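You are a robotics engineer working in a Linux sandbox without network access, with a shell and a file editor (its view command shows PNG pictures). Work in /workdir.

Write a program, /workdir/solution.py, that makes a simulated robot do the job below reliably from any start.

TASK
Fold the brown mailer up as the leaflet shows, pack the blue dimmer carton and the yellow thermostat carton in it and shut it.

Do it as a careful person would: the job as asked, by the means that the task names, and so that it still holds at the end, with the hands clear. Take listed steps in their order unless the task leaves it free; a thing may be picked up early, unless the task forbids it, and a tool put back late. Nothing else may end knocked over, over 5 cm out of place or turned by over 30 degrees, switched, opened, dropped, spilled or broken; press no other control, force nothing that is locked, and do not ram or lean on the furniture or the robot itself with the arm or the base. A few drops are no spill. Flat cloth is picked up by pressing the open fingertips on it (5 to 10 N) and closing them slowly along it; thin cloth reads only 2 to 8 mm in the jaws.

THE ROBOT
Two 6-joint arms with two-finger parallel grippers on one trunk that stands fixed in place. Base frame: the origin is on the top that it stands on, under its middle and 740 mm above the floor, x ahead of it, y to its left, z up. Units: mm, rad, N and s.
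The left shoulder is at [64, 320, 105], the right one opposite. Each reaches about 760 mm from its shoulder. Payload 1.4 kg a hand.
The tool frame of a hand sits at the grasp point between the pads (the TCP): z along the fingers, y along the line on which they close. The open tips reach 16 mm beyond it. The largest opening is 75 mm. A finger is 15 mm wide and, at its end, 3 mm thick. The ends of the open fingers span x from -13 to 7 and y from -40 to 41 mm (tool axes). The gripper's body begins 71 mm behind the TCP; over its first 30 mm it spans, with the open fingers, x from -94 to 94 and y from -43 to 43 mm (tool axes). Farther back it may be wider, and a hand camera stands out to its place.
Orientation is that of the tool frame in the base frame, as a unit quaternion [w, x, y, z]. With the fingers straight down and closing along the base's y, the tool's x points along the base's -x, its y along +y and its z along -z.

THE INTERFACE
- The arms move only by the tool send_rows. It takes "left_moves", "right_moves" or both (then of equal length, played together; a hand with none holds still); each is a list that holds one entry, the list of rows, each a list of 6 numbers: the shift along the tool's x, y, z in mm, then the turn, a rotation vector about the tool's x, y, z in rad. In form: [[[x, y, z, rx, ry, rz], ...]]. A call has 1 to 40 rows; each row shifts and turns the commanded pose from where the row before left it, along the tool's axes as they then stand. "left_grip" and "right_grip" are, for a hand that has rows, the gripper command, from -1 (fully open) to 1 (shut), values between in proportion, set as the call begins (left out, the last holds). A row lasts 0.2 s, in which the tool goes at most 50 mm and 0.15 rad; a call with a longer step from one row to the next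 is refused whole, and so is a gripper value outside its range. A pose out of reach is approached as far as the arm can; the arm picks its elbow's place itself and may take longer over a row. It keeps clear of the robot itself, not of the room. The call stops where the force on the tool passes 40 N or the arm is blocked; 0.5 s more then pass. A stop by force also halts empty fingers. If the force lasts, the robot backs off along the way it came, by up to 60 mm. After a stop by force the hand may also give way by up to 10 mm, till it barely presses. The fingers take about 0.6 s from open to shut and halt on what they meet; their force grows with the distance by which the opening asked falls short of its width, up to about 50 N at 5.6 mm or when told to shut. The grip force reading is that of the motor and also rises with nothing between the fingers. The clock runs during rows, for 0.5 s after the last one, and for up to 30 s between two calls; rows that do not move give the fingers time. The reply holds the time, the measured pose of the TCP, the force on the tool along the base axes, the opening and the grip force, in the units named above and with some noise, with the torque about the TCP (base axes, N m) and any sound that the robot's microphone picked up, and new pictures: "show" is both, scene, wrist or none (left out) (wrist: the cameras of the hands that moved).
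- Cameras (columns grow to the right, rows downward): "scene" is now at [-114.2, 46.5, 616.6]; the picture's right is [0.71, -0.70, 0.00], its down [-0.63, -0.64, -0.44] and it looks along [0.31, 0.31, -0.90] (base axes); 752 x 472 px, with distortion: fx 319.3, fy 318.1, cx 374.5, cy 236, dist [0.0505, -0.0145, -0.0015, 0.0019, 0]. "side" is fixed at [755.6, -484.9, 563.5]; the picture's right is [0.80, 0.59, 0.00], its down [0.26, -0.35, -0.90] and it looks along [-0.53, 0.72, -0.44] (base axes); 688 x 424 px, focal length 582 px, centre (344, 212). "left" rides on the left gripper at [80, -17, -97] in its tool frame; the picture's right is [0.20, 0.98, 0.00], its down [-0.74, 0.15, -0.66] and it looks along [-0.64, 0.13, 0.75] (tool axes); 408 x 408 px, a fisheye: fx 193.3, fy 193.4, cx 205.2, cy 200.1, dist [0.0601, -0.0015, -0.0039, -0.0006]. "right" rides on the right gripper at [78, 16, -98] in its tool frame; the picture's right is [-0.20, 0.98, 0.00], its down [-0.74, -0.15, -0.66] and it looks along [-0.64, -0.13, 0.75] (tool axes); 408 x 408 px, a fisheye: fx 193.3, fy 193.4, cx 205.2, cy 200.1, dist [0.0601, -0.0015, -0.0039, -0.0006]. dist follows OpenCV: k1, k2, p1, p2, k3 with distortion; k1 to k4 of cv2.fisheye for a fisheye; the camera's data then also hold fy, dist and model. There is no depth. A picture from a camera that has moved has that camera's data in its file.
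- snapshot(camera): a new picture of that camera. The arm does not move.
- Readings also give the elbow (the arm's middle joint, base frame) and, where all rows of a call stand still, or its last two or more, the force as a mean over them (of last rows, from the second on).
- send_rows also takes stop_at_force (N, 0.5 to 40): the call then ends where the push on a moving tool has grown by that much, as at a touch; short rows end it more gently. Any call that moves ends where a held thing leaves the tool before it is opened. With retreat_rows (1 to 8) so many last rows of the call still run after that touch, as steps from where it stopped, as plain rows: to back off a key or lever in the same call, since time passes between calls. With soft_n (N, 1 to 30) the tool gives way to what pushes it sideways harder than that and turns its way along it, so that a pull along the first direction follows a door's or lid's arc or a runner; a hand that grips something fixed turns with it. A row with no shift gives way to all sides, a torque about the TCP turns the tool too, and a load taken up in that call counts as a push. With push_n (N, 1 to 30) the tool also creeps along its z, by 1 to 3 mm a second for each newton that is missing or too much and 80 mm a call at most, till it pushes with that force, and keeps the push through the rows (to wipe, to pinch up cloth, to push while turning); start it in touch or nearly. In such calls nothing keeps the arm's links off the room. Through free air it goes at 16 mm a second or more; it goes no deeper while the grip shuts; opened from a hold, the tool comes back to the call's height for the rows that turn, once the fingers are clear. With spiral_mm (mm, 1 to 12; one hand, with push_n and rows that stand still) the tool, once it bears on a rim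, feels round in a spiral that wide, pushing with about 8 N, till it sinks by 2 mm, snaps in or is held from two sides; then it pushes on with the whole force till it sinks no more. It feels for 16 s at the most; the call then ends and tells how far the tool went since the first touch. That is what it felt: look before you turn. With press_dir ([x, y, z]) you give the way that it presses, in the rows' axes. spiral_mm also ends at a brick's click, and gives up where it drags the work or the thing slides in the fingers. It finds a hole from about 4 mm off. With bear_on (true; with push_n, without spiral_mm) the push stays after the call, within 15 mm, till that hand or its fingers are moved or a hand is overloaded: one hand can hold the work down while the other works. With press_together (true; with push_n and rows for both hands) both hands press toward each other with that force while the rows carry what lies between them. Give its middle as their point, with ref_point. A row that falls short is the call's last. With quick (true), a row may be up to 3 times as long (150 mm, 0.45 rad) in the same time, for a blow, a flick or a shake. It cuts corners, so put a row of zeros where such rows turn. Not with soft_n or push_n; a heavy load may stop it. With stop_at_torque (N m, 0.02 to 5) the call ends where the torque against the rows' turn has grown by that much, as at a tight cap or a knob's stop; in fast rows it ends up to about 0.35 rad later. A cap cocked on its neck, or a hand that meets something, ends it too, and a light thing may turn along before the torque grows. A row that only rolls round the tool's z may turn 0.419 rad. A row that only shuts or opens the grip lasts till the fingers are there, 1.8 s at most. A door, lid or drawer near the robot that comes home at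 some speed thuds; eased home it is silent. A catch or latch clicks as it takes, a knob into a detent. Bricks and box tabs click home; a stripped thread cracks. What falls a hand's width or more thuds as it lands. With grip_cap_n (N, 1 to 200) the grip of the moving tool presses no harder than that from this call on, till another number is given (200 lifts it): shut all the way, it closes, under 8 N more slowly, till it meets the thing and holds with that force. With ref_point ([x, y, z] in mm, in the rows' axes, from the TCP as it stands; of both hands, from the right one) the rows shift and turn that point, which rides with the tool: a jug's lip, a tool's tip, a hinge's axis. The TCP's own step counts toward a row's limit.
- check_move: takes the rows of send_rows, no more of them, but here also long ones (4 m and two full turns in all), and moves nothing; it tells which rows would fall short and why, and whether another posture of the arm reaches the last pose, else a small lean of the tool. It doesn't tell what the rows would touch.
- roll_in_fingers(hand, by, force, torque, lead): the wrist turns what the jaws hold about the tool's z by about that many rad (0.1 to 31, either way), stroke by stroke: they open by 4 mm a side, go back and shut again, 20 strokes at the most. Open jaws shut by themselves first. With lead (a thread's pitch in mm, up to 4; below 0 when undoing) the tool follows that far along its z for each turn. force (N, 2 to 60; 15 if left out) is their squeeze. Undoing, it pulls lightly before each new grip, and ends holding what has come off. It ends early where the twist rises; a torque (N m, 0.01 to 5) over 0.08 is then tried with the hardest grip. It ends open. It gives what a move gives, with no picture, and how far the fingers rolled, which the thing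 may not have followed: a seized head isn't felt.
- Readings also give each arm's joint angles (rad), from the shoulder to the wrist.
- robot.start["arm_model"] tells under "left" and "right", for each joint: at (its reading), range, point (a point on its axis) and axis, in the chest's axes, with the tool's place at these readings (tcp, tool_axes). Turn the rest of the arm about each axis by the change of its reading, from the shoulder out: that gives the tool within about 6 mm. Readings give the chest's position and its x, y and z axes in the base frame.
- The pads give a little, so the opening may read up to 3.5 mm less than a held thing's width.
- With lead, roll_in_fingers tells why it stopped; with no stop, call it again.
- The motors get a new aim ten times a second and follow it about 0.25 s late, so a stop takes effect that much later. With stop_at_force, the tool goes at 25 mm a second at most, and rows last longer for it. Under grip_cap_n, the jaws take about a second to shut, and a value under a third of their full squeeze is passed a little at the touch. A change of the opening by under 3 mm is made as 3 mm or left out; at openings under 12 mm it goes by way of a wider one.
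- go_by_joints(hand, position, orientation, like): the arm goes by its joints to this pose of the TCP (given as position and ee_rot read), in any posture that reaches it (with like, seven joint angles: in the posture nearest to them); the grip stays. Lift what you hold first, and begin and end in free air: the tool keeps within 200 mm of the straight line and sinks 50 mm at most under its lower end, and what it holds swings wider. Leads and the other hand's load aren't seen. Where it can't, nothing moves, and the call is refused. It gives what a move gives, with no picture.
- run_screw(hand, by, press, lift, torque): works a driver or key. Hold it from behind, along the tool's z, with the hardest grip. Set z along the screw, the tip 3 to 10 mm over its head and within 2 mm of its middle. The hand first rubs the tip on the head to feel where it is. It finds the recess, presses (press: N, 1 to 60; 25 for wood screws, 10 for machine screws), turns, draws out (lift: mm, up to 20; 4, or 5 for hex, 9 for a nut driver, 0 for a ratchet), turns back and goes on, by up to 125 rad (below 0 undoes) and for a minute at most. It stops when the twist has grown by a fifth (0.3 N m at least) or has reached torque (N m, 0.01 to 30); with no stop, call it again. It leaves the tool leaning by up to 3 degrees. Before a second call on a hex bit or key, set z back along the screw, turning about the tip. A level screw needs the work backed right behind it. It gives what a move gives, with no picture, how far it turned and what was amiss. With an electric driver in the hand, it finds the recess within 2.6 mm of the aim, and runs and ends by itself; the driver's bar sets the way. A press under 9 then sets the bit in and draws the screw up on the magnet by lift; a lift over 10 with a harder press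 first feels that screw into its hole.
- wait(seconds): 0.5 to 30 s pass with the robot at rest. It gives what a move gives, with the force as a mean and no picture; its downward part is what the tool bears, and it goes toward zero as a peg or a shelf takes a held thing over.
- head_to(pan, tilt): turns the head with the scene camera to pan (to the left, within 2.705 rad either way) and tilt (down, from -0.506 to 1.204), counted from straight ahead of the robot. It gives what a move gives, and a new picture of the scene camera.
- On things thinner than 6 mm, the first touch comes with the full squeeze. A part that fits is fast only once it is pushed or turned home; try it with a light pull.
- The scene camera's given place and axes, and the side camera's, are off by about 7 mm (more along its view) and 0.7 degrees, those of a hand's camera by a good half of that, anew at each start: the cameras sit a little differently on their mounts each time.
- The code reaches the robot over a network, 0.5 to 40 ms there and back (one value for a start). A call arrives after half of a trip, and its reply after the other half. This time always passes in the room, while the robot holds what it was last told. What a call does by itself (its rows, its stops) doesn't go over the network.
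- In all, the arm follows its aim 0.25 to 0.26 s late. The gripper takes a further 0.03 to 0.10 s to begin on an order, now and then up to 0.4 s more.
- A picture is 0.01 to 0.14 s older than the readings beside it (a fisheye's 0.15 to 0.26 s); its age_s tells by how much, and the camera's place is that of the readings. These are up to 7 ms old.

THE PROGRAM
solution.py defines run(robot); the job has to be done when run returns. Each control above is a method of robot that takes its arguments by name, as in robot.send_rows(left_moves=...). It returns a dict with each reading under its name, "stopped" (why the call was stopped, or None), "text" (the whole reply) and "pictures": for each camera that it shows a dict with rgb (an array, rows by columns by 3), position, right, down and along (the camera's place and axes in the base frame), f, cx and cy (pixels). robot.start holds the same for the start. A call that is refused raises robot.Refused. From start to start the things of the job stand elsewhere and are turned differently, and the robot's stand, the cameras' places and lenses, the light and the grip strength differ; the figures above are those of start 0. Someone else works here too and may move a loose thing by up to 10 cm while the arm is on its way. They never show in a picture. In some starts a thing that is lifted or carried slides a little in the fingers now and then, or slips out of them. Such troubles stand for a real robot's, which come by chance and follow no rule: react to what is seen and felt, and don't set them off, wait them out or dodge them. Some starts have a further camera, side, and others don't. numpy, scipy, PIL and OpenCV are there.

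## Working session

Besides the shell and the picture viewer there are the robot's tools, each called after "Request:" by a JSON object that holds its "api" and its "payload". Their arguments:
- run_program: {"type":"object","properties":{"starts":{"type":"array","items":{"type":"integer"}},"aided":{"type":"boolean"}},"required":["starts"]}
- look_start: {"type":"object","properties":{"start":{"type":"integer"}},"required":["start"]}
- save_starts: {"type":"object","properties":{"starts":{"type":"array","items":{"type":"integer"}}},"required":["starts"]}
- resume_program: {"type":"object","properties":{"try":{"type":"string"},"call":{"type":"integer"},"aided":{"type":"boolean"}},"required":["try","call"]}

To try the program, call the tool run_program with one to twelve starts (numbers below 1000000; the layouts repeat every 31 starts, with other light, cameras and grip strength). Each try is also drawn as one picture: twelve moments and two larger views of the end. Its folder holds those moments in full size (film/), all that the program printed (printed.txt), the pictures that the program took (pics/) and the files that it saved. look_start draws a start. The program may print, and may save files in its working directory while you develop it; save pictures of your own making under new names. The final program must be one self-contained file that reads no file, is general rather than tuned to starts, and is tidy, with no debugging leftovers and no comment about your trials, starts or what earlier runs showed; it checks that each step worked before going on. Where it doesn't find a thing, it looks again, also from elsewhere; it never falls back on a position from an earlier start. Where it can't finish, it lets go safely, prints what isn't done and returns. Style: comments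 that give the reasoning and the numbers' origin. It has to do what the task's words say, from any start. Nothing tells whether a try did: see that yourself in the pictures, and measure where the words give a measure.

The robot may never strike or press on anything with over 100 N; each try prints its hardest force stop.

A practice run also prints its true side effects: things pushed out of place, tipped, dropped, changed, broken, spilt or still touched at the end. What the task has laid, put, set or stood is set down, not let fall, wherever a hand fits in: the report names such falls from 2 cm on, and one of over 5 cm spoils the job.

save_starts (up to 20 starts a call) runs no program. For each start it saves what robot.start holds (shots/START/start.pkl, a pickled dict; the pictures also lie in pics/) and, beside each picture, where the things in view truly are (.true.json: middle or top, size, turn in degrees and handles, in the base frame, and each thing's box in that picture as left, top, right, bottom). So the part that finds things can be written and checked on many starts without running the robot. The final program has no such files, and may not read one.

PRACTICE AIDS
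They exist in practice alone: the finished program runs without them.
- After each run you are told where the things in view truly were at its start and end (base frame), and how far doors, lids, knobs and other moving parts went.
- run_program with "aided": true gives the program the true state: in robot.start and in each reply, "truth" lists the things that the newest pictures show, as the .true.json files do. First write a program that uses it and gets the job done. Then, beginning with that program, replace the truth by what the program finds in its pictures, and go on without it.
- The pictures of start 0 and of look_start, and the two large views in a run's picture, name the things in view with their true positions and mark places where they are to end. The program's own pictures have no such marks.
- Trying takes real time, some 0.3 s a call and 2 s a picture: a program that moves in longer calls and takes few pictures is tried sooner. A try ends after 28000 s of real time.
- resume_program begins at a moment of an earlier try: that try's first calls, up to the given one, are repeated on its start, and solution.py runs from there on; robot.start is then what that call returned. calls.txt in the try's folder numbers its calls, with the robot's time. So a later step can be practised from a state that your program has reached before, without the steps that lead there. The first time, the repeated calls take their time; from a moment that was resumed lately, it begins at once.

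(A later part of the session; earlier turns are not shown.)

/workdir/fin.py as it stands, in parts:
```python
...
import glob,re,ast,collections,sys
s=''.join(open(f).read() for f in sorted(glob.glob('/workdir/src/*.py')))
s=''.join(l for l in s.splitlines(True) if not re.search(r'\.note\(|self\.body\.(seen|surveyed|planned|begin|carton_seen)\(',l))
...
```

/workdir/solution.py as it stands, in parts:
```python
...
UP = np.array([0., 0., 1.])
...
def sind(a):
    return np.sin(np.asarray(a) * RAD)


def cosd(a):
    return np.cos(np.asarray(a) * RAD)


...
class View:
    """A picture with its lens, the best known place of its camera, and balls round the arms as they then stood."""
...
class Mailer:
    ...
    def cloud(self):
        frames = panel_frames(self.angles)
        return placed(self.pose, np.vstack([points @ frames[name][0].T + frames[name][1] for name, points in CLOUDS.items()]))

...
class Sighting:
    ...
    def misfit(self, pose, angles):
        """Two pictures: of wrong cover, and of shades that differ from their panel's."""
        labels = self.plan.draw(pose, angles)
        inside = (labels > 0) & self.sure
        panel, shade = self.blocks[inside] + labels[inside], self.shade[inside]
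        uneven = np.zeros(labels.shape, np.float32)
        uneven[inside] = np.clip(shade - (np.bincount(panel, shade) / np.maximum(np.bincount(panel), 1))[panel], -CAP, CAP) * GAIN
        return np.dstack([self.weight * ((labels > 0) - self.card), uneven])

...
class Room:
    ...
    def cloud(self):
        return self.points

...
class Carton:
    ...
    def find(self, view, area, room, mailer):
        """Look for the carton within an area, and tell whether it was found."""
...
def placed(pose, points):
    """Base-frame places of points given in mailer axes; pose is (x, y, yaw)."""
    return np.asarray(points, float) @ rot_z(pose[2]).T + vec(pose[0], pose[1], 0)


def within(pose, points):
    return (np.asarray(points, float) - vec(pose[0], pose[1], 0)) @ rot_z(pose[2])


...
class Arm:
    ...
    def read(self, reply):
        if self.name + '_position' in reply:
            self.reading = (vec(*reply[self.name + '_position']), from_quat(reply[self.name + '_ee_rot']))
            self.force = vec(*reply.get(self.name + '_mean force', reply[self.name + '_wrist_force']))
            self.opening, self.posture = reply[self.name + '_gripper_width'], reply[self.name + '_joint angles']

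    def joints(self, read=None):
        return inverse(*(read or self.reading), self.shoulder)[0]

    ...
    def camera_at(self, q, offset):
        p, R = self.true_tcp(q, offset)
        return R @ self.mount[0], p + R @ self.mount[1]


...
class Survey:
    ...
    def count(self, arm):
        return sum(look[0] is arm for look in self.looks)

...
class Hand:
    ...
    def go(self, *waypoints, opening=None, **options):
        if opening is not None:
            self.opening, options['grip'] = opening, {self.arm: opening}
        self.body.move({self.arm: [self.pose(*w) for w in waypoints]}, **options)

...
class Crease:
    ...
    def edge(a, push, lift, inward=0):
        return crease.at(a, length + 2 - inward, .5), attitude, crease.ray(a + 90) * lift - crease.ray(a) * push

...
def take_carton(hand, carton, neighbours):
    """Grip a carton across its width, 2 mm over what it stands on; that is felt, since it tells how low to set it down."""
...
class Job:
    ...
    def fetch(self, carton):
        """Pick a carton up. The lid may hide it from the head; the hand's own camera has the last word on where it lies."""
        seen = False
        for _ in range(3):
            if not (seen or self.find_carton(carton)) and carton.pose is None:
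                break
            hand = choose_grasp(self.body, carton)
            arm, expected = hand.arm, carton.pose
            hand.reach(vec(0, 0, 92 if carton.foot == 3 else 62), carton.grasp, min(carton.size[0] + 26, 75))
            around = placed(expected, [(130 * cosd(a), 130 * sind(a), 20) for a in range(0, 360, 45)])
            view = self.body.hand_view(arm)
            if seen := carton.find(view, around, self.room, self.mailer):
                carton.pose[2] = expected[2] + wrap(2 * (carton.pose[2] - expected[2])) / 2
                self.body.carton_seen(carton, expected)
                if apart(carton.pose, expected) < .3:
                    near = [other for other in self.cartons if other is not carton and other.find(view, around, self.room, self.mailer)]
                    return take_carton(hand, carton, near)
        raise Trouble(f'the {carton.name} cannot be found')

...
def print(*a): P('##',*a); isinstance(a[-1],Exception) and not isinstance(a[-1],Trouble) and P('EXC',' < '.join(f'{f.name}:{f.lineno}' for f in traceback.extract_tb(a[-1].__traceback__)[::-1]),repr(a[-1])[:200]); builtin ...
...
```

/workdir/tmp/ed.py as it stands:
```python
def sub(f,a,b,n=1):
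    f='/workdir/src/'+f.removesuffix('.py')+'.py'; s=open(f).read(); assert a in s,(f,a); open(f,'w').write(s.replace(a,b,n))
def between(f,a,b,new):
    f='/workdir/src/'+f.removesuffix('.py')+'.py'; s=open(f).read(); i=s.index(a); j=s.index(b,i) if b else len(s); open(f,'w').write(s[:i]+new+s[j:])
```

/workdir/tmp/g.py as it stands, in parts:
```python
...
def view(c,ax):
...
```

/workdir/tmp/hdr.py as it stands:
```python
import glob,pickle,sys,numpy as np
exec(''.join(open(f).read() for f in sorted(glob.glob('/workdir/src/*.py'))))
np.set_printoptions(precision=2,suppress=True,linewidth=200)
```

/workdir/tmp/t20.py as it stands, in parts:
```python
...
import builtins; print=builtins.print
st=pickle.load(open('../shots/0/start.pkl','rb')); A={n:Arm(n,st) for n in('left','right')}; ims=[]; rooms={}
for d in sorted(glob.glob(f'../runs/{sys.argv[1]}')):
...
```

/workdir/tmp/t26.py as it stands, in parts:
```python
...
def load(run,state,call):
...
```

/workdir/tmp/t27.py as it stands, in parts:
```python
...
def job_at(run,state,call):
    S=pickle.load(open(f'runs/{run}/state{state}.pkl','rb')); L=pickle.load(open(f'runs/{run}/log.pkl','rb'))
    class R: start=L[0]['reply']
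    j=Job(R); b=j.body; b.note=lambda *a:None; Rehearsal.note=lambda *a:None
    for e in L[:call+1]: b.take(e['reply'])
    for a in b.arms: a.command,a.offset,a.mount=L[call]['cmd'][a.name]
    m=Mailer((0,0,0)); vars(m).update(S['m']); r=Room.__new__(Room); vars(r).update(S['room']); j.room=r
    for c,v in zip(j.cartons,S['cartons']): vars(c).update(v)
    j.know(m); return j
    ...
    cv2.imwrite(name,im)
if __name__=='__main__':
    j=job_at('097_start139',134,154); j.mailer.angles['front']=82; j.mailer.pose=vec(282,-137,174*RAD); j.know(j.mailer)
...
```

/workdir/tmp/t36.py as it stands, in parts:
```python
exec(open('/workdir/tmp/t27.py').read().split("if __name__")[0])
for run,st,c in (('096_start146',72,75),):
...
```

```bash
cd /workdir; cat > tmp/t30.py <<'E'
exec(open('/workdir/tmp/t27.py').read().split("if __name__")[0])
import json,glob
from PIL import Image
for run,state,call in (('101_start177',461,464),('101_start177',512,515)):
    j=job_at(run,state,call); L=pickle.load(open(f'runs/{run}/log.pkl','rb'))
    name={464:'498',515:'549'}[call]
    pic=json.load(open(f'runs/{run}/pics/{name}_right.json')); pic['rgb']=np.array(Image.open(f'runs/{run}/pics/{name}_right.png').convert('RGB'))
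    st=pickle.load(open('shots/0/start.pkl','rb')); 
    if call==464: print({k:v for k,v in pic.items() if k!='rgb'}, {k:v for k,v in st['pictures']['right'].items() if k!='rgb'})
    arm=j.body.right; view=View(pic); view.R,view.t=arm.camera_at(arm.joints(),arm.offset)
    carton,other=j.cartons; around=placed(carton.pose,[(130*cosd(a),130*sind(a),20) for a in range(0,360,45)])
    print(carton.find(view,around,j.room,j.mailer),carton.pose,other.find(view,around,j.room,j.mailer),other.pose)
    beside = min((abs(x) for o in [other] for x, y, _ in within(carton.pose, o.cloud()) if abs(y) < 25), default=np.inf)
    print(beside, np.clip(beside + carton.size[0] / 2 - 3, carton.size[0] + 8, 75))
E
python3 tmp/t30.py 2>&1 | tail -8; python3 fin.py; cp solution.py tmp/solution_102.py; rm -rf tmp/src_102; cp -r src tmp/src_102; wc solution.py
```

```text
{'position': [154.7, -204.5, 161.8], 'right': [-0.2374, 0.9706, 0.0388], 'down': [0.6483, 0.1285, 0.7505], 'along': [0.7234, 0.2033, -0.6598], 'f': 193.3, 'cx': 205.2, 'cy': 200.1, 'fy': 193.4, 'dist': [0.0601, -0.0015, -0.0039, -0.0006], 'model': 'fisheye', 'age_s': 0.2} {'position': array([ 321.4, -280.3,  220. ]), 'right': array([ 0.2 ,  0.98, -0.  ]), 'down': array([ 0.76, -0.16,  0.63]), 'along': array([ 0.62, -0.13, -0.78]), 'f': 193.3, 'cx': 205.2, 'cy': 200.1, 'fy': 193.4, 'dist': array([ 0.06, -0.  , -0.  , -0.  ]), 'model': 'fisheye', 'age_s': 0.22}
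True [ 244.04 -170.3     2.1 ] True [ 270.75 -225.19    2.12]
39.61859085472244 61.61859085472244
True [ 245.63 -170.07    2.11] True [ 275.06 -225.78    2.1 ]
41.71886370435964 63.71886370435965
unused in where {'expected'}
unused in touch {'known'}
unused in wait {'seconds'}
unused in holds {'arm', 'least'}
unused in where {'arm'}
2427 lines; longest 143 ; over 140: 1
  2427  17272 129806 solution.py
```

```bash
cd /workdir; awk 'length>140' solution.py; python3 - <<'E'
import sys; sys.path.insert(0,'/workdir/tmp')
from ed import *
sub('j_job','''                    near = [other for other in self.cartons if other is not carton and other.find(view, around, self.room, self.mailer)]
                    return take_carton(hand, carton, near)
''','''                    rest = [other for other in self.cartons if other is not carton]
                    return take_carton(hand, carton, [other for other in rest if other.find(view, around, self.room, self.mailer)])
''')
E
python3 fin.py | tail -1; awk 'length>140' solution.py; cp solution.py tmp/solution_102.py; rm -rf tmp/src_102; cp -r src tmp/src_102; diff tmp/solution_098.py solution.py; python3 -c "import solution"
```

```text
        hand.go(*back, (edge(angle - 8, 0, 0, -20 - opening / 2)[0], attitude), (before + (8 + opening / 2) * crease.away + 25 * UP, attitude),
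2427 lines; longest 143 ; over 140: 1
        hand.go(*back, (edge(angle - 8, 0, 0, -20 - opening / 2)[0], attitude), (before + (8 + opening / 2) * crease.away + 25 * UP, attitude),
937a938
>     cramped = min(arm.joint_rooms(first).min() - .01, 0)                  # an arm that was stopped at a limit has to get away from it
945c946,947
<             if gap < need or arm.joint_rooms(q).min() < 0 or q[2] < .4:          # under 0.4 the elbow is about to straighten
---
>             room = cramped if abs(q - first).max() < .3 else 0
>             if gap < need or arm.joint_rooms(q).min() < room or q[2] < .4:       # under 0.4 the elbow is about to straighten
1041c1043,1050
<         self.play({arm: [forward(q, arm.shoulder) for q in angles + angles[-1:] * rest] for arm, angles in track.items()}, options)
---
>         # Near the shoulder's axis, or with the wrist bent square, a short row swings the joints far, and on its straight way
>         # they would run into their limits. Such a row is split up along the joints' own way.
>         rows, angles = [], np.stack([[arm.joints(arm.command), *track[arm]] for arm in track], 1)
>         for a, b in zip(angles, angles[1:]):
>             swing = abs(b - a).max()
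>             rows += list(np.linspace(a, b, int(swing / .15) + 2)[1:]) if swing > .4 else [b]
>         rows += rows[-1:] * rest
>         self.play({arm: [forward(row[k], arm.shoulder) for row in rows] for k, arm in enumerate(track)}, options)
1559c1568
<     front.go((front_wall.at(28, 85), gripped(38)[1]), (vec(-30, -190, 55), (40, 90, 0, 8)))
---
>     front.go((front_wall.at(28, 85), gripped(38)[1]), (vec(-52, -140, 60), (30, 90, 0, 8)))    # upright, or the elbow swings back
1818c1827
< def take_carton(hand, carton):
---
> def take_carton(hand, carton, neighbours):
1821c1830,1833
<     hand.follow((low + 42 * UP, grasp), step=15)
---
>     # Where another carton lies close beside it, the finger, 3 mm thick, goes down the middle of the gap.
>     beside = min((abs(x) for other in neighbours for x, y, _ in within(carton.pose, other.cloud()) if abs(y) < 25), default=np.inf)
>     opening = np.clip(beside + carton.size[0] / 2 - 3, carton.size[0] + 8, hand.opening)
>     hand.follow((low + 42 * UP, grasp), step=15, opening=opening)
2309c2321,2322
<             if seen := carton.find(self.body.hand_view(arm), around, self.room, self.mailer):
---
>             view = self.body.hand_view(arm)
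>             if seen := carton.find(view, around, self.room, self.mailer):
2312c2325,2326
<                     return take_carton(hand, carton)
---
>                     rest = [other for other in self.cartons if other is not carton]
>                     return take_carton(hand, carton, [other for other in rest if other.find(view, around, self.room, self.mailer)])
2378c2392
<         """Go through the steps; each is done till the pictures show that it has worked, five times at the most."""
---
>         """Go through the steps; each is done till the pictures show that it has worked, eight times at the most."""
2384c2398
<                 if len(step.tried_at) == 5:
---
>                 if len(step.tried_at) == 8:
2390c2404,2405
<                 self.perform(step.act)
---
>                 if not step.done(self.mailer):                           # the looks from its new place may have shown that it is
>                     self.perform(step.act)
```

```bash
cd /workdir; grep -n -A1 "hand.go(\*back, (edge(angle - 8" src/*; python3 - <<'E'
import sys; sys.path.insert(0,'/workdir/tmp')
from ed import *
import glob,re
f=[f for f in glob.glob('/workdir/src/*') if 'hand.go(*back, (edge(angle - 8' in open(f).read()][0]
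s=open(f).read()
a='''        hand.go(*back, (edge(angle - 8, 0, 0, -20 - opening / 2)[0], attitude), (before + (8 + opening / 2) * crease.away + 25 * UP, attitude),
                '''
assert s.count(a)==1
s=s.replace(a,'''        hand.go(*back, (edge(angle - 8, 0, 0, -20 - opening / 2)[0], attitude),
                (before + (8 + opening / 2) * crease.away + 25 * UP, attitude), ''')
open(f,'w').write(s)
E
python3 fin.py | tail -1; grep -n -A2 "hand.go(\*back, (edge(angle - 8" solution.py; cp solution.py tmp/solution_102.py; rm -rf tmp/src_102; cp -r src tmp/src_102; python3 -c "import solution"
```

```text
src/f_fold.py:185:        hand.go(*back, (edge(angle - 8, 0, 0, -20 - opening / 2)[0], attitude), (before + (8 + opening / 2) * crease.away + 25 * UP, attitude),
src/f_fold.py-186-                step=20)
2427 lines; longest 140 ; over 140: 0
1477:        hand.go(*back, (edge(angle - 8, 0, 0, -20 - opening / 2)[0], attitude),
1478-                (before + (8 + opening / 2) * crease.away + 25 * UP, attitude), step=20)
1479-        if held:
```

Request:
{"api": "run_program", "payload": {"starts": [212,213,214,215,216,217,218,219,220,221,222,223]}}

```text
start 212: the program ran to its end; ended at 1212 s after 505 calls; force stops 0; side effects: none; picture: runs/102_start212/film.png
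truly, at the start (base frame, mm): brown mailer middle [261.0, 207.0, 2.0], turned 111.0 degrees; blue dimmer carton middle [260.0, 544.0, 19.0], turned 46.0 degrees; brown mailer inside top [257.0, 206.0, 3.0], turned 111.0 degrees; yellow thermostat carton middle [196.0, 606.0, 17.0], turned 46.0 degrees; brown mailer front wall middle [345.0, 239.0, 2.0], turned to 0.0 degrees (shut 90.0, open 0.0); brown mailer right front ear middle [302.0, 347.0, 2.0], turned to -0.0 degrees (shut 90.0, open 0.0); brown mailer left front ear middle [386.0, 131.0, 2.0], turned to -0.0 degrees (shut 90.0, open 0.0); brown mailer right outer wall middle [216.0, 324.0, 2.0], turned to -0.0 degrees (shut 90.0, open 0.0); brown mailer right wall top middle [203.0, 356.0, 2.0], turned to 0.0 degrees (shut 90.0, open 0.0); brown mailer left outer wall middle [306.0, 90.0, 2.0], turned to -0.0 degrees (shut 90.0, open 0.0); brown mailer right inner wall middle [191.0, 388.0, 2.0], turned to 0.0 degrees (shut 90.0, open 0.0); brown mailer left wall top middle [318.0, 58.0, 2.0], turned to 0.0 degrees (shut 90.0, open 0.0); brown mailer back wall middle [176.0, 174.0, 2.0], turned to -0.0 degrees (shut 90.0, open 0.0); brown mailer right back ear middle [136.0, 283.0, 2.0], turned to 0.0 degrees (shut 90.0, open 0.0); brown mailer left inner wall middle [330.0, 26.0, 2.0], turned to 0.0 degrees (shut 90.0, open 0.0); brown mailer left back ear middle [219.0, 67.0, 2.0], turned to 0.0 degrees (shut 90.0, open 0.0)
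truly, at the end (base frame, mm): brown mailer middle [328.0, -1.0, 2.0], turned -88.0 degrees; blue dimmer carton middle [335.0, -30.0, 14.0], turned 2.0 degrees; brown mailer inside top [332.0, -1.0, 3.0], turned -88.0 degrees; yellow thermostat carton middle [332.0, 34.0, 12.0], turned 1.0 degrees; order board middle [234.0, 584.0, 4.0], turned 45.0 degrees; brown mailer right front ear middle [297.0, -92.0, 32.0], turned to 89.5 degrees (shut 90.0, open 0.0); brown mailer right wall top middle [330.0, -91.0, 65.0], turned to 85.5 degrees (shut 90.0, open 0.0); brown mailer left wall top middle [325.0, 89.0, 65.0], turned to 82.2 degrees (shut 90.0, open 0.0); brown mailer left front ear middle [292.0, 88.0, 32.0], turned to 89.5 degrees (shut 90.0, open 0.0); brown mailer right outer wall middle [330.0, -95.0, 33.0], turned to 89.6 degrees (shut 90.0, open 0.0); brown mailer left outer wall middle [325.0, 92.0, 33.0], turned to 89.6 degrees (shut 90.0, open 0.0); brown mailer right inner wall middle [330.0, -88.0, 34.0], turned to 93.8 degrees (shut 90.0, open 0.0); brown mailer left inner wall middle [325.0, 85.0, 34.0], turned to 97.1 degrees (shut 90.0, open 0.0); brown mailer left lid wing middle [326.0, 76.0, 39.0], turned to 101.1 degrees (shut 90.0, open 0.0); brown mailer left back ear middle [357.0, 90.0, 31.0], turned to 89.5 degrees (shut 90.0, open 0.0); brown mailer right back ear middle [362.0, -90.0, 31.0], turned to 89.5 degrees (shut 90.0, open 0.0)
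truly, parts that move: brown mailer front wall turns from 90 (shut) to 0 (open) degrees: 0 at the start, 0 to 159.3 on the way, 89.3 at the end; brown mailer right front ear turns from 90 (shut) to 0 (open) degrees: -0 at the start, -72.3 to 151.3 on the way, 89.5 at the end; brown mailer left front ear turns from 90 (shut) to 0 (open) degrees: -0 at the start, -69.3 to 151.4 on the way, 89.5 at the end; brown mailer right outer wall turns from 90 (shut) to 0 (open) degrees: -0 at the start, -0.1 to 90.4 on the way, 89.6 at the end; brown mailer right wall top turns from 90 (shut) to 0 (open) degrees: 0 at the start, -0.8 to 120 on the way, 85.5 at the end; brown mailer left outer wall turns from 90 (shut) to 0 (open) degrees: -0 at the start, -0 to 90.1 on the way, 89.6 at the end; brown mailer right inner wall turns from 90 (shut) to 0 (open) degrees: 0 at the start, 0 to 109.7 on the way, 93.8 at the end; brown mailer left wall top turns from 90 (shut) to 0 (open) degrees: 0 at the start, -0.1 to 123 on the way, 82.2 at the end
The mailer is folded, packed and shut.

start 213: the program ran to its end; ended at 1461 s after 596 calls; force stops 0; side effects: none; picture: runs/102_start213/film.png
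truly, at the start (base frame, mm): brown mailer middle [246.0, -106.0, 2.0], turned 86.0 degrees; blue dimmer carton middle [287.0, 223.0, 19.0], turned 109.0 degrees; brown mailer inside top [242.0, -106.0, 3.0], turned 86.0 degrees; yellow thermostat carton middle [202.0, 194.0, 17.0], turned 109.0 degrees; brown mailer left front ear middle [327.0, -229.0, 2.0], turned to -0.0 degrees (shut 90.0, open 0.0); brown mailer left inner wall middle [233.0, -300.0, 2.0], turned to 0.0 degrees (shut 90.0, open 0.0); brown mailer left wall top middle [235.0, -266.0, 2.0], turned to 0.0 degrees (shut 90.0, open 0.0); order board middle [247.0, 209.0, 4.0], turned 109.0 degrees; brown mailer left outer wall middle [238.0, -231.0, 2.0], turned to -0.0 degrees (shut 90.0, open 0.0); brown mailer front wall middle [336.0, -113.0, 2.0], turned to 0.0 degrees (shut 90.0, open 0.0); brown mailer right inner wall middle [260.0, 87.0, 2.0], turned to 0.0 degrees (shut 90.0, open 0.0); brown mailer left back ear middle [149.0, -216.0, 2.0], turned to 0.0 degrees (shut 90.0, open 0.0); brown mailer right wall top middle [257.0, 53.0, 2.0], turned to 0.0 degrees (shut 90.0, open 0.0); brown mailer right front ear middle [343.0, 3.0, 2.0], turned to -0.0 degrees (shut 90.0, open 0.0); brown mailer right outer wall middle [255.0, 18.0, 2.0], turned to -0.0 degrees (shut 90.0, open 0.0); brown mailer back wall middle [156.0, -100.0, 2.0], turned to -0.0 degrees (shut 90.0, open 0.0)
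truly, at the end (base frame, mm): brown mailer middle [311.0, 21.0, 2.0], turned -90.0 degrees; blue dimmer carton middle [318.0, -9.0, 14.0], turned 180.0 degrees; brown mailer inside top [315.0, 21.0, 3.0], turned -90.0 degrees; yellow thermostat carton middle [306.0, 58.0, 12.0], turned -3.0 degrees; order board middle [247.0, 209.0, 4.0], turned 109.0 degrees; brown mailer left wall top middle [311.0, 111.0, 65.0], turned to 81.5 degrees (shut 90.0, open 0.0); brown mailer left front ear middle [278.0, 111.0, 32.0], turned to 89.5 degrees (shut 90.0, open 0.0); brown mailer left outer wall middle [311.0, 114.0, 33.0], turned to 89.6 degrees (shut 90.0, open 0.0); brown mailer left inner wall middle [311.0, 107.0, 35.0], turned to 97.7 degrees (shut 90.0, open 0.0); brown mailer left lid wing middle [312.0, 99.0, 39.0], turned to 100.9 degrees (shut 90.0, open 0.0); brown mailer left back ear middle [343.0, 111.0, 31.0], turned to 89.5 degrees (shut 90.0, open 0.0); brown mailer right wall top middle [311.0, -69.0, 65.0], turned to 81.6 degrees (shut 90.0, open 0.0); brown mailer right front ear middle [278.0, -69.0, 32.0], turned to 89.5 degrees (shut 90.0, open 0.0); brown mailer right outer wall middle [311.0, -73.0, 33.0], turned to 89.6 degrees (shut 90.0, open 0.0); brown mailer right inner wall middle [311.0, -65.0, 35.0], turned to 97.7 degrees (shut 90.0, open 0.0); brown mailer right back ear middle [343.0, -69.0, 31.0], turned to 89.5 degrees (shut 90.0, open 0.0)
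truly, parts that move: brown mailer left front ear turns from 90 (shut) to 0 (open) degrees: -0 at the start, -68.2 to 152.1 on the way, 89.5 at the end; brown mailer left inner wall turns from 90 (shut) to 0 (open) degrees: 0 at the start, 0 to 109.8 on the way, 97.7 at the end; brown mailer left wall top turns from 90 (shut) to 0 (open) degrees: 0 at the start, -1 to 98.8 on the way, 81.5 at the end; brown mailer left outer wall turns from 90 (shut) to 0 (open) degrees: -0 at the start, -0.8 to 90.4 on the way, 89.6 at the end; brown mailer front wall turns from 90 (shut) to 0 (open) degrees: 0 at the start, -0.5 to 159.3 on the way, 89.3 at the end; brown mailer right inner wall turns from 90 (shut) to 0 (open) degrees: 0 at the start, -0.5 to 106.8 on the way, 97.7 at the end; brown mailer left back ear turns from 90 (shut) to 0 (open) degrees: 0 at the start, -73.8 to 143.9 on the way, 89.5 at the end; brown mailer right wall top turns from 90 (shut) to 0 (open) degrees: 0 at the start, -1.5 to 122.8 on the way, 81.6 at the end
Backing off: the left hand cannot reach [392. -19. 127.]
Once more: raise the back wall
Backing off: the mailer has been moved
Backing off: the fingers missed the front wall
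Once more: raise the back wall
The mailer is folded, packed and shut.

start 214: the program ran to its end; ended at 1199 s after 514 calls; force stops 0; side effects: none; picture: runs/102_start214/film.png
truly, at the start (base frame, mm): brown mailer middle [263.0, 229.0, 2.0], turned 116.0 degrees; blue dimmer carton middle [173.0, 569.0, 19.0], turned -57.0 degrees; brown mailer inside top [259.0, 228.0, 3.0], turned 116.0 degrees; yellow thermostat carton middle [249.0, 617.0, 17.0], turned -57.0 degrees; brown mailer front wall middle [344.0, 269.0, 2.0], turned to 0.0 degrees (shut 90.0, open 0.0); brown mailer left front ear middle [394.0, 165.0, 2.0], turned to -0.0 degrees (shut 90.0, open 0.0); brown mailer right front ear middle [291.0, 373.0, 2.0], turned to -0.0 degrees (shut 90.0, open 0.0); brown mailer left outer wall middle [318.0, 117.0, 2.0], turned to -0.0 degrees (shut 90.0, open 0.0); brown mailer right outer wall middle [207.0, 341.0, 2.0], turned to -0.0 degrees (shut 90.0, open 0.0); brown mailer left wall top middle [334.0, 86.0, 2.0], turned to 0.0 degrees (shut 90.0, open 0.0); brown mailer right wall top middle [192.0, 373.0, 2.0], turned to 0.0 degrees (shut 90.0, open 0.0); brown mailer back wall middle [181.0, 189.0, 2.0], turned to -0.0 degrees (shut 90.0, open 0.0); brown mailer left inner wall middle [349.0, 55.0, 2.0], turned to 0.0 degrees (shut 90.0, open 0.0); brown mailer right inner wall middle [177.0, 403.0, 2.0], turned to 0.0 degrees (shut 90.0, open 0.0); brown mailer left back ear middle [234.0, 86.0, 2.0], turned to 0.0 degrees (shut 90.0, open 0.0); brown mailer right back ear middle [131.0, 294.0, 2.0], turned to 0.0 degrees (shut 90.0, open 0.0)
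truly, at the end (base frame, mm): brown mailer middle [313.0, -9.0, 2.0], turned -97.0 degrees; blue dimmer carton middle [301.0, -38.0, 14.0], turned 172.0 degrees; brown mailer inside top [317.0, -10.0, 3.0], turned -97.0 degrees; yellow thermostat carton middle [311.0, 30.0, 12.0], turned 172.0 degrees; order board middle [209.0, 592.0, 4.0], turned -57.0 degrees; brown mailer right wall top middle [302.0, -99.0, 65.0], turned to 82.9 degrees (shut 90.0, open 0.0); brown mailer right outer wall middle [302.0, -102.0, 33.0], turned to 89.6 degrees (shut 90.0, open 0.0); brown mailer right front ear middle [269.0, -94.0, 32.0], turned to 89.5 degrees (shut 90.0, open 0.0); brown mailer right inner wall middle [303.0, -95.0, 34.0], turned to 96.4 degrees (shut 90.0, open 0.0); brown mailer right back ear middle [334.0, -103.0, 31.0], turned to 89.5 degrees (shut 90.0, open 0.0); brown mailer right lid wing middle [304.0, -85.0, 39.0], turned to 102.9 degrees (shut 90.0, open 0.0); brown mailer left front ear middle [292.0, 84.0, 32.0], turned to 89.5 degrees (shut 90.0, open 0.0); brown mailer left wall top middle [325.0, 80.0, 65.0], turned to 84.8 degrees (shut 90.0, open 0.0); brown mailer left outer wall middle [325.0, 84.0, 33.0], turned to 89.6 degrees (shut 90.0, open 0.0); brown mailer left inner wall middle [324.0, 77.0, 34.0], turned to 94.5 degrees (shut 90.0, open 0.0); brown mailer left lid wing middle [324.0, 68.0, 39.0], turned to 101.1 degrees (shut 90.0, open 0.0)
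truly, parts that move: brown mailer front wall turns from 90 (shut) to 0 (open) degrees: 0 at the start, 0 to 151.4 on the way, 89.4 at the end; brown mailer left front ear turns from 90 (shut) to 0 (open) degrees: -0 at the start, -45.9 to 150.1 on the way, 89.5 at the end; brown mailer right front ear turns from 90 (shut) to 0 (open) degrees: -0 at the start, -45.9 to 152.6 on the way, 89.5 at the end; brown mailer left outer wall turns from 90 (shut) to 0 (open) degrees: -0 at the start, -0.1 to 90.4 on the way, 89.6 at the end; brown mailer right outer wall turns from 90 (shut) to 0 (open) degrees: -0 at the start, -0.1 to 90.4 on the way, 89.6 at the end; brown mailer left wall top turns from 90 (shut) to 0 (open) degrees: 0 at the start, -1.1 to 121.9 on the way, 84.8 at the end; brown mailer right wall top turns from 90 (shut) to 0 (open) degrees: 0 at the start, -2.9 to 118.3 on the way, 82.9 at the end; brown mailer back wall turns from 90 (shut) to 0 (open) degrees: -0 at the start, -0 to 161 on the way, 91 at the end
The mailer is folded, packed and shut.

start 215: the program ran to its end; ended at 1136 s after 492 calls; force stops 0; side effects: none; picture: runs/102_start215/film.png
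truly, at the start (base frame, mm): brown mailer middle [228.0, 201.0, 2.0], turned 98.0 degrees; blue dimmer carton middle [208.0, 576.0, 19.0], turned -180.0 degrees; brown mailer inside top [224.0, 201.0, 3.0], turned 98.0 degrees; yellow thermostat carton middle [208.0, 486.0, 17.0], turned -180.0 degrees; brown mailer right front ear middle [301.0, 328.0, 2.0], turned to -0.0 degrees (shut 90.0, open 0.0); brown mailer front wall middle [317.0, 213.0, 2.0], turned to 0.0 degrees (shut 90.0, open 0.0); brown mailer right outer wall middle [211.0, 325.0, 2.0], turned to -0.0 degrees (shut 90.0, open 0.0); brown mailer right wall top middle [207.0, 360.0, 2.0], turned to 0.0 degrees (shut 90.0, open 0.0); brown mailer left front ear middle [331.0, 98.0, 2.0], turned to -0.0 degrees (shut 90.0, open 0.0); brown mailer right inner wall middle [202.0, 394.0, 2.0], turned to 0.0 degrees (shut 90.0, open 0.0); brown mailer left outer wall middle [244.0, 77.0, 2.0], turned to -0.0 degrees (shut 90.0, open 0.0); brown mailer right back ear middle [124.0, 305.0, 2.0], turned to 0.0 degrees (shut 90.0, open 0.0); brown mailer back wall middle [138.0, 189.0, 2.0], turned to -0.0 degrees (shut 90.0, open 0.0); brown mailer left wall top middle [248.0, 43.0, 2.0], turned to 0.0 degrees (shut 90.0, open 0.0); order board middle [208.0, 533.0, 4.0], turned -180.0 degrees; brown mailer left inner wall middle [253.0, 9.0, 2.0], turned to 0.0 degrees (shut 90.0, open 0.0)
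truly, at the end (base frame, mm): brown mailer middle [316.0, 20.0, 2.0], turned -85.0 degrees; blue dimmer carton middle [320.0, -9.0, 14.0], turned -175.0 degrees; brown mailer inside top [320.0, 21.0, 3.0], turned -85.0 degrees; yellow thermostat carton middle [315.0, 56.0, 12.0], turned -174.0 degrees; order board middle [209.0, 535.0, 4.0], turned -180.0 degrees; brown mailer left wall top middle [308.0, 110.0, 65.0], turned to 85.8 degrees (shut 90.0, open 0.0); brown mailer left front ear middle [275.0, 107.0, 32.0], turned to 89.5 degrees (shut 90.0, open 0.0); brown mailer left outer wall middle [308.0, 114.0, 33.0], turned to 89.6 degrees (shut 90.0, open 0.0); brown mailer left inner wall middle [308.0, 106.0, 34.0], turned to 93.5 degrees (shut 90.0, open 0.0); brown mailer left back ear middle [340.0, 113.0, 31.0], turned to 89.5 degrees (shut 90.0, open 0.0); brown mailer left lid wing middle [310.0, 98.0, 39.0], turned to 100.9 degrees (shut 90.0, open 0.0); brown mailer right front ear middle [292.0, -72.0, 32.0], turned to 89.5 degrees (shut 90.0, open 0.0); brown mailer right wall top middle [324.0, -69.0, 65.0], turned to 85.1 degrees (shut 90.0, open 0.0); brown mailer right outer wall middle [325.0, -73.0, 33.0], turned to 89.6 degrees (shut 90.0, open 0.0); brown mailer right inner wall middle [324.0, -66.0, 34.0], turned to 94.2 degrees (shut 90.0, open 0.0); brown mailer right lid wing middle [324.0, -56.0, 39.0], turned to 102.7 degrees (shut 90.0, open 0.0)
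truly, parts that move: brown mailer right front ear turns from 90 (shut) to 0 (open) degrees: -0 at the start, -72.7 to 149.9 on the way, 89.5 at the end; brown mailer front wall turns from 90 (shut) to 0 (open) degrees: 0 at the start, 0 to 159.4 on the way, 89.5 at the end; brown mailer right outer wall turns from 90 (shut) to 0 (open) degrees: -0 at the start, -0.1 to 90.4 on the way, 89.6 at the end; brown mailer right wall top turns from 90 (shut) to 0 (open) degrees: 0 at the start, -0.6 to 117.7 on the way, 85.1 at the end; brown mailer left front ear turns from 90 (shut) to 0 (open) degrees: -0 at the start, -70 to 155.1 on the way, 89.5 at the end; brown mailer right inner wall turns from 90 (shut) to 0 (open) degrees: 0 at the start, 0 to 108.6 on the way, 94.2 at the end; brown mailer left outer wall turns from 90 (shut) to 0 (open) degrees: -0 at the start, -0.1 to 90.3 on the way, 89.6 at the end; brown mailer right back ear turns from 90 (shut) to 0 (open) degrees: 0 at the start, -71.7 to 143.4 on the way, 89.5 at the end
The mailer is folded, packed and shut.

start 216: the program ran to its end; ended at 1473 s after 587 calls; force stops 0; side effects: none; picture: runs/102_start216/film.png
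truly, at the start (base frame, mm): brown mailer middle [260.0, -157.0, 2.0], turned 57.0 degrees; blue dimmer carton middle [289.0, 195.0, 19.0], turned 65.0 degrees; brown mailer inside top [256.0, -155.0, 3.0], turned 57.0 degrees; yellow thermostat carton middle [207.0, 234.0, 17.0], turned 65.0 degrees; brown mailer front wall middle [335.0, -207.0, 2.0], turned to 0.0 degrees (shut 90.0, open 0.0); brown mailer left front ear middle [270.0, -303.0, 2.0], turned to -0.0 degrees (shut 90.0, open 0.0); order board middle [250.0, 214.0, 4.0], turned 65.0 degrees; brown mailer right front ear middle [398.0, -109.0, 2.0], turned to -0.0 degrees (shut 90.0, open 0.0); brown mailer left outer wall middle [191.0, -261.0, 2.0], turned to -0.0 degrees (shut 90.0, open 0.0); brown mailer left wall top middle [171.0, -290.0, 2.0], turned to 0.0 degrees (shut 90.0, open 0.0); brown mailer left inner wall middle [153.0, -319.0, 2.0], turned to 0.0 degrees (shut 90.0, open 0.0); brown mailer right outer wall middle [329.0, -53.0, 2.0], turned to -0.0 degrees (shut 90.0, open 0.0); brown mailer right wall top middle [348.0, -24.0, 2.0], turned to 0.0 degrees (shut 90.0, open 0.0); brown mailer back wall middle [184.0, -107.0, 2.0], turned to -0.0 degrees (shut 90.0, open 0.0); brown mailer left back ear middle [121.0, -205.0, 2.0], turned to 0.0 degrees (shut 90.0, open 0.0); brown mailer right inner wall middle [367.0, 5.0, 2.0], turned to 0.0 degrees (shut 90.0, open 0.0)
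truly, at the end (base frame, mm): brown mailer middle [297.0, 13.0, 2.0], turned -90.0 degrees; blue dimmer carton middle [293.0, -20.0, 14.0], turned 0.0 degrees; brown mailer inside top [301.0, 13.0, 3.0], turned -90.0 degrees; yellow thermostat carton middle [305.0, 48.0, 12.0], turned 179.0 degrees; order board middle [250.0, 215.0, 4.0], turned 65.0 degrees; brown mailer left wall top middle [296.0, 103.0, 65.0], turned to 82.3 degrees (shut 90.0, open 0.0); brown mailer left front ear middle [263.0, 103.0, 32.0], turned to 89.5 degrees (shut 90.0, open 0.0); brown mailer left outer wall middle [296.0, 107.0, 33.0], turned to 89.6 degrees (shut 90.0, open 0.0); brown mailer left inner wall middle [296.0, 99.0, 34.0], turned to 97.0 degrees (shut 90.0, open 0.0); brown mailer left back ear middle [328.0, 103.0, 31.0], turned to 89.5 degrees (shut 90.0, open 0.0); brown mailer left lid wing middle [297.0, 90.0, 39.0], turned to 101.2 degrees (shut 90.0, open 0.0); brown mailer right wall top middle [297.0, -77.0, 65.0], turned to 83.2 degrees (shut 90.0, open 0.0); brown mailer right front ear middle [264.0, -77.0, 32.0], turned to 89.5 degrees (shut 90.0, open 0.0); brown mailer right outer wall middle [297.0, -81.0, 33.0], turned to 89.6 degrees (shut 90.0, open 0.0); brown mailer right inner wall middle [297.0, -73.0, 34.0], turned to 96.1 degrees (shut 90.0, open 0.0); brown mailer right back ear middle [330.0, -77.0, 31.0], turned to 89.5 degrees (shut 90.0, open 0.0)
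truly, parts that move: brown mailer front wall turns from 90 (shut) to 0 (open) degrees: 0 at the start, 0 to 159.3 on the way, 89.3 at the end; brown mailer left front ear turns from 90 (shut) to 0 (open) degrees: -0 at the start, -68.6 to 151.3 on the way, 89.5 at the end; brown mailer right front ear turns from 90 (shut) to 0 (open) degrees: -0 at the start, -72.4 to 152.7 on the way, 89.5 at the end; brown mailer left outer wall turns from 90 (shut) to 0 (open) degrees: -0 at the start, -0.4 to 90.4 on the way, 89.6 at the end; brown mailer left wall top turns from 90 (shut) to 0 (open) degrees: 0 at the start, -0.1 to 111.8 on the way, 82.3 at the end; brown mailer left inner wall turns from 90 (shut) to 0 (open) degrees: 0 at the start, 0 to 109.8 on the way, 97 at the end; brown mailer right outer wall turns from 90 (shut) to 0 (open) degrees: -0 at the start, -0.1 to 90.4 on the way, 89.6 at the end; brown mailer right wall top turns from 90 (shut) to 0 (open) degrees: 0 at the start, -1 to 121.6 on the way, 83.2 at the end
Once more: fold the left ears in
Once more: fold the left ears in
The mailer is folded, packed and shut.

start 217: the program ran to its end; ended at 1260 s after 542 calls; force stops 0; side effects: none; picture: runs/102_start217/film.png
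truly, at the start (base frame, mm): brown mailer middle [206.0, 159.0, 2.0], turned 79.0 degrees; blue dimmer carton middle [198.0, 539.0, 19.0], turned -170.0 degrees; brown mailer inside top [202.0, 159.0, 3.0], turned 79.0 degrees; yellow thermostat carton middle [213.0, 451.0, 17.0], turned -170.0 degrees; order board middle [205.0, 497.0, 4.0], turned -170.0 degrees; brown mailer right inner wall middle [244.0, 349.0, 2.0], turned to 0.0 degrees (shut 90.0, open 0.0); brown mailer right lid wing middle [50.0, 298.0, 2.0], turned to 0.0 degrees (shut 90.0, open 0.0); brown mailer right back ear middle [141.0, 290.0, 2.0], turned to 0.0 degrees (shut 90.0, open 0.0); brown mailer right wall top middle [238.0, 315.0, 2.0], turned to 0.0 degrees (shut 90.0, open 0.0); brown mailer left front ear middle [270.0, 27.0, 2.0], turned to -0.0 degrees (shut 90.0, open 0.0); brown mailer left inner wall middle [167.0, -32.0, 2.0], turned to 0.0 degrees (shut 90.0, open 0.0); brown mailer right outer wall middle [231.0, 281.0, 2.0], turned to -0.0 degrees (shut 90.0, open 0.0); brown mailer left wall top middle [174.0, 2.0, 2.0], turned to 0.0 degrees (shut 90.0, open 0.0); brown mailer left outer wall middle [181.0, 36.0, 2.0], turned to -0.0 degrees (shut 90.0, open 0.0); brown mailer right front ear middle [316.0, 255.0, 2.0], turned to -0.0 degrees (shut 90.0, open 0.0); brown mailer lid middle [30.0, 194.0, 2.0], turned to -0.0 degrees (shut 90.0, open 0.0)
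truly, at the end (base frame, mm): brown mailer middle [266.0, 16.0, 2.0], turned -89.0 degrees; blue dimmer carton middle [257.0, -13.0, 14.0], turned -179.0 degrees; brown mailer inside top [270.0, 16.0, 3.0], turned -89.0 degrees; yellow thermostat carton middle [267.0, 54.0, 12.0], turned -179.0 degrees; order board middle [209.0, 502.0, 4.0], turned -171.0 degrees; brown mailer left wall top middle [264.0, 107.0, 65.0], turned to 82.3 degrees (shut 90.0, open 0.0); brown mailer left outer wall middle [264.0, 110.0, 33.0], turned to 89.6 degrees (shut 90.0, open 0.0); brown mailer left front ear middle [231.0, 106.0, 32.0], turned to 89.5 degrees (shut 90.0, open 0.0); brown mailer left inner wall middle [264.0, 103.0, 34.0], turned to 97.0 degrees (shut 90.0, open 0.0); brown mailer left back ear middle [297.0, 107.0, 31.0], turned to 89.5 degrees (shut 90.0, open 0.0); brown mailer left lid wing middle [265.0, 94.0, 39.0], turned to 100.9 degrees (shut 90.0, open 0.0); brown mailer right wall top middle [267.0, -74.0, 65.0], turned to 81.3 degrees (shut 90.0, open 0.0); brown mailer right outer wall middle [267.0, -77.0, 33.0], turned to 89.6 degrees (shut 90.0, open 0.0); brown mailer right front ear middle [234.0, -74.0, 32.0], turned to 89.5 degrees (shut 90.0, open 0.0); brown mailer right inner wall middle [267.0, -70.0, 35.0], turned to 98.0 degrees (shut 90.0, open 0.0); brown mailer right back ear middle [299.0, -73.0, 31.0], turned to 89.5 degrees (shut 90.0, open 0.0)
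truly, parts that move: brown mailer right inner wall turns from 90 (shut) to 0 (open) degrees: 0 at the start, 0 to 102.9 on the way, 98 at the end; brown mailer right lid wing turns from 90 (shut) to 0 (open) degrees: 0 at the start, -2.9 to 172 on the way, 103 at the end; brown mailer right back ear turns from 90 (shut) to 0 (open) degrees: 0 at the start, -70.3 to 148.9 on the way, 89.5 at the end; brown mailer right wall top turns from 90 (shut) to 0 (open) degrees: 0 at the start, -2 to 119.2 on the way, 81.3 at the end; brown mailer left front ear turns from 90 (shut) to 0 (open) degrees: -0 at the start, -72.1 to 155.7 on the way, 89.5 at the end; brown mailer left inner wall turns from 90 (shut) to 0 (open) degrees: 0 at the start, 0 to 108.9 on the way, 97 at the end; brown mailer right outer wall turns from 90 (shut) to 0 (open) degrees: -0 at the start, -1.9 to 90.4 on the way, 89.6 at the end; brown mailer left wall top turns from 90 (shut) to 0 (open) degrees: 0 at the start, -2.2 to 122.4 on the way, 82.3 at the end
The mailer is folded, packed and shut.

start 218: the program ran to its end; ended at 1220 s after 529 calls; force stops 1, the hardest at 40 N; side effects: none; picture: runs/102_start218/film.png
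truly, at the start (base frame, mm): brown mailer middle [220.0, 180.0, 2.0], turned 104.0 degrees; blue dimmer carton middle [233.0, 598.0, 19.0], turned 142.0 degrees; brown mailer inside top [216.0, 179.0, 3.0], turned 104.0 degrees; yellow thermostat carton middle [177.0, 527.0, 17.0], turned 142.0 degrees; brown mailer right front ear middle [279.0, 314.0, 2.0], turned to -0.0 degrees (shut 90.0, open 0.0); brown mailer front wall middle [308.0, 201.0, 2.0], turned to 0.0 degrees (shut 90.0, open 0.0); brown mailer right outer wall middle [190.0, 301.0, 2.0], turned to -0.0 degrees (shut 90.0, open 0.0); brown mailer left front ear middle [335.0, 88.0, 2.0], turned to -0.0 degrees (shut 90.0, open 0.0); brown mailer right wall top middle [182.0, 335.0, 2.0], turned to 0.0 degrees (shut 90.0, open 0.0); brown mailer right inner wall middle [174.0, 368.0, 2.0], turned to 0.0 degrees (shut 90.0, open 0.0); brown mailer left outer wall middle [250.0, 58.0, 2.0], turned to -0.0 degrees (shut 90.0, open 0.0); brown mailer right back ear middle [106.0, 271.0, 2.0], turned to 0.0 degrees (shut 90.0, open 0.0); brown mailer back wall middle [132.0, 158.0, 2.0], turned to -0.0 degrees (shut 90.0, open 0.0); brown mailer left wall top middle [259.0, 24.0, 2.0], turned to 0.0 degrees (shut 90.0, open 0.0); brown mailer left inner wall middle [267.0, -9.0, 2.0], turned to 0.0 degrees (shut 90.0, open 0.0); order board middle [206.0, 564.0, 4.0], turned 142.0 degrees
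truly, at the end (base frame, mm): brown mailer middle [305.0, 13.0, 2.0], turned -87.0 degrees; blue dimmer carton middle [303.0, -17.0, 14.0], turned 2.0 degrees; brown mailer inside top [309.0, 13.0, 3.0], turned -87.0 degrees; yellow thermostat carton middle [302.0, 46.0, 12.0], turned 4.0 degrees; order board middle [206.0, 564.0, 4.0], turned 142.0 degrees; brown mailer left wall top middle [300.0, 103.0, 65.0], turned to 82.7 degrees (shut 90.0, open 0.0); brown mailer left front ear middle [267.0, 101.0, 32.0], turned to 89.5 degrees (shut 90.0, open 0.0); brown mailer left outer wall middle [300.0, 106.0, 33.0], turned to 89.6 degrees (shut 90.0, open 0.0); brown mailer left inner wall middle [300.0, 99.0, 34.0], turned to 96.6 degrees (shut 90.0, open 0.0); brown mailer left back ear middle [332.0, 104.0, 31.0], turned to 89.5 degrees (shut 90.0, open 0.0); brown mailer left lid wing middle [302.0, 90.0, 39.0], turned to 100.8 degrees (shut 90.0, open 0.0); brown mailer right front ear middle [277.0, -79.0, 32.0], turned to 89.5 degrees (shut 90.0, open 0.0); brown mailer right wall top middle [310.0, -77.0, 64.0], turned to 94.4 degrees (shut 90.0, open 0.0); brown mailer right outer wall middle [310.0, -81.0, 33.0], turned to 89.6 degrees (shut 90.0, open 0.0); brown mailer right inner wall middle [310.0, -74.0, 33.0], turned to 85.0 degrees (shut 90.0, open 0.0); brown mailer right back ear middle [342.0, -76.0, 31.0], turned to 89.5 degrees (shut 90.0, open 0.0)
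truly, parts that move: brown mailer right front ear turns from 90 (shut) to 0 (open) degrees: -0 at the start, -72 to 150.5 on the way, 89.5 at the end; brown mailer front wall turns from 90 (shut) to 0 (open) degrees: 0 at the start, 0 to 159.2 on the way, 89.4 at the end; brown mailer right outer wall turns from 90 (shut) to 0 (open) degrees: -0 at the start, -0.1 to 90.4 on the way, 89.6 at the end; brown mailer left front ear turns from 90 (shut) to 0 (open) degrees: -0 at the start, -71.2 to 154 on the way, 89.5 at the end; brown mailer right wall top turns from 90 (shut) to 0 (open) degrees: 0 at the start, -2 to 122.8 on the way, 94.4 at the end; brown mailer right inner wall turns from 90 (shut) to 0 (open) degrees: 0 at the start, 0 to 107.2 on the way, 85 at the end; brown mailer left outer wall turns from 90 (shut) to 0 (open) degrees: -0 at the start, -0.1 to 90.4 on the way, 89.6 at the end; brown mailer right back ear turns from 90 (shut) to 0 (open) degrees: 0 at the start, -65.8 to 145.6 on the way, 89.5 at the end
Backing off: stopped in row 1 (right hand): the force on the tool passed its limit at 40 N (the readings are from after the stop); the commanded pose is now the measured one
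Once more: roll the right side wall over
The mailer is folded, packed and shut.

start 219: the program ran to its end; ended at 1287 s after 544 calls; force stops 0; side effects: none; picture: runs/102_start219/film.png
truly, at the start (base frame, mm): brown mailer middle [145.0, -9.0, 2.0], turned -97.0 degrees; blue dimmer carton middle [310.0, -353.0, 19.0], turned 162.0 degrees; brown mailer inside top [149.0, -9.0, 3.0], turned -97.0 degrees; yellow thermostat carton middle [282.0, -438.0, 17.0], turned 162.0 degrees; order board middle [297.0, -394.0, 4.0], turned 162.0 degrees; brown mailer left lid wing middle [336.0, 75.0, 2.0], turned to 0.0 degrees (shut 90.0, open 0.0); brown mailer left back ear middle [247.0, 96.0, 2.0], turned to 0.0 degrees (shut 90.0, open 0.0); brown mailer left inner wall middle [168.0, 184.0, 2.0], turned to 0.0 degrees (shut 90.0, open 0.0); brown mailer left wall top middle [164.0, 150.0, 2.0], turned to 0.0 degrees (shut 90.0, open 0.0); brown mailer left outer wall middle [160.0, 115.0, 2.0], turned to -0.0 degrees (shut 90.0, open 0.0); mailer leaflet middle [540.0, -6.0, 133.0], turned -98.0 degrees; brown mailer lid middle [324.0, -30.0, 2.0], turned to -0.0 degrees (shut 90.0, open 0.0); brown mailer tuck flap middle [408.0, -39.0, 2.0], turned to -0.0 degrees (shut 90.0, open 0.0); brown mailer right inner wall middle [123.0, -202.0, 2.0], turned to 0.0 degrees (shut 90.0, open 0.0); brown mailer back wall middle [235.0, -19.0, 2.0], turned to -0.0 degrees (shut 90.0, open 0.0); brown mailer left front ear middle [70.0, 117.0, 2.0], turned to -0.0 degrees (shut 90.0, open 0.0)
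truly, at the end (base frame, mm): brown mailer middle [309.0, 22.0, 2.0], turned -88.0 degrees; blue dimmer carton middle [322.0, -4.0, 14.0], turned -176.0 degrees; brown mailer inside top [313.0, 22.0, 3.0], turned -88.0 degrees; yellow thermostat carton middle [318.0, 60.0, 12.0], turned -178.0 degrees; order board middle [310.0, -401.0, 4.0], turned 163.0 degrees; brown mailer left wall top middle [305.0, 112.0, 65.0], turned to 81.9 degrees (shut 90.0, open 0.0); brown mailer left front ear middle [272.0, 111.0, 32.0], turned to 89.5 degrees (shut 90.0, open 0.0); brown mailer left outer wall middle [305.0, 116.0, 33.0], turned to 89.6 degrees (shut 90.0, open 0.0); brown mailer left inner wall middle [306.0, 109.0, 34.0], turned to 97.3 degrees (shut 90.0, open 0.0); brown mailer left back ear middle [338.0, 113.0, 31.0], turned to 89.5 degrees (shut 90.0, open 0.0); brown mailer left lid wing middle [307.0, 100.0, 39.0], turned to 101.0 degrees (shut 90.0, open 0.0); brown mailer right wall top middle [312.0, -68.0, 65.0], turned to 82.2 degrees (shut 90.0, open 0.0); brown mailer right outer wall middle [312.0, -71.0, 33.0], turned to 89.6 degrees (shut 90.0, open 0.0); brown mailer right inner wall middle [312.0, -64.0, 34.0], turned to 97.0 degrees (shut 90.0, open 0.0); brown mailer right back ear middle [344.0, -67.0, 31.0], turned to 89.5 degrees (shut 90.0, open 0.0); brown mailer right lid wing middle [312.0, -54.0, 39.0], turned to 103.0 degrees (shut 90.0, open 0.0)
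truly, parts that move: brown mailer left lid wing turns from 90 (shut) to 0 (open) degrees: 0 at the start, -1.2 to 172 on the way, 101 at the end; brown mailer left back ear turns from 90 (shut) to 0 (open) degrees: 0 at the start, -60 to 143.2 on the way, 89.5 at the end; brown mailer left inner wall turns from 90 (shut) to 0 (open) degrees: 0 at the start, -0.1 to 110.7 on the way, 97.3 at the end; brown mailer left wall top turns from 90 (shut) to 0 (open) degrees: 0 at the start, -1.5 to 122.1 on the way, 81.9 at the end; brown mailer left outer wall turns from 90 (shut) to 0 (open) degrees: -0 at the start, -0.1 to 90.4 on the way, 89.6 at the end; brown mailer lid turns from 90 (shut) to 0 (open) degrees: -0 at the start, -7.3 to 91.3 on the way, 91.3 at the end; brown mailer tuck flap turns from 90 (shut) to 0 (open) degrees: -0 at the start, -1.7 to 123.9 on the way, 88.3 at the end; brown mailer right inner wall turns from 90 (shut) to 0 (open) degrees: 0 at the start, 0 to 109.4 on the way, 97 at the end
The mailer is folded, packed and shut.

start 220: the program ran to its end; ended at 1340 s after 557 calls; force stops 0; side effects: none; picture: runs/102_start220/film.png
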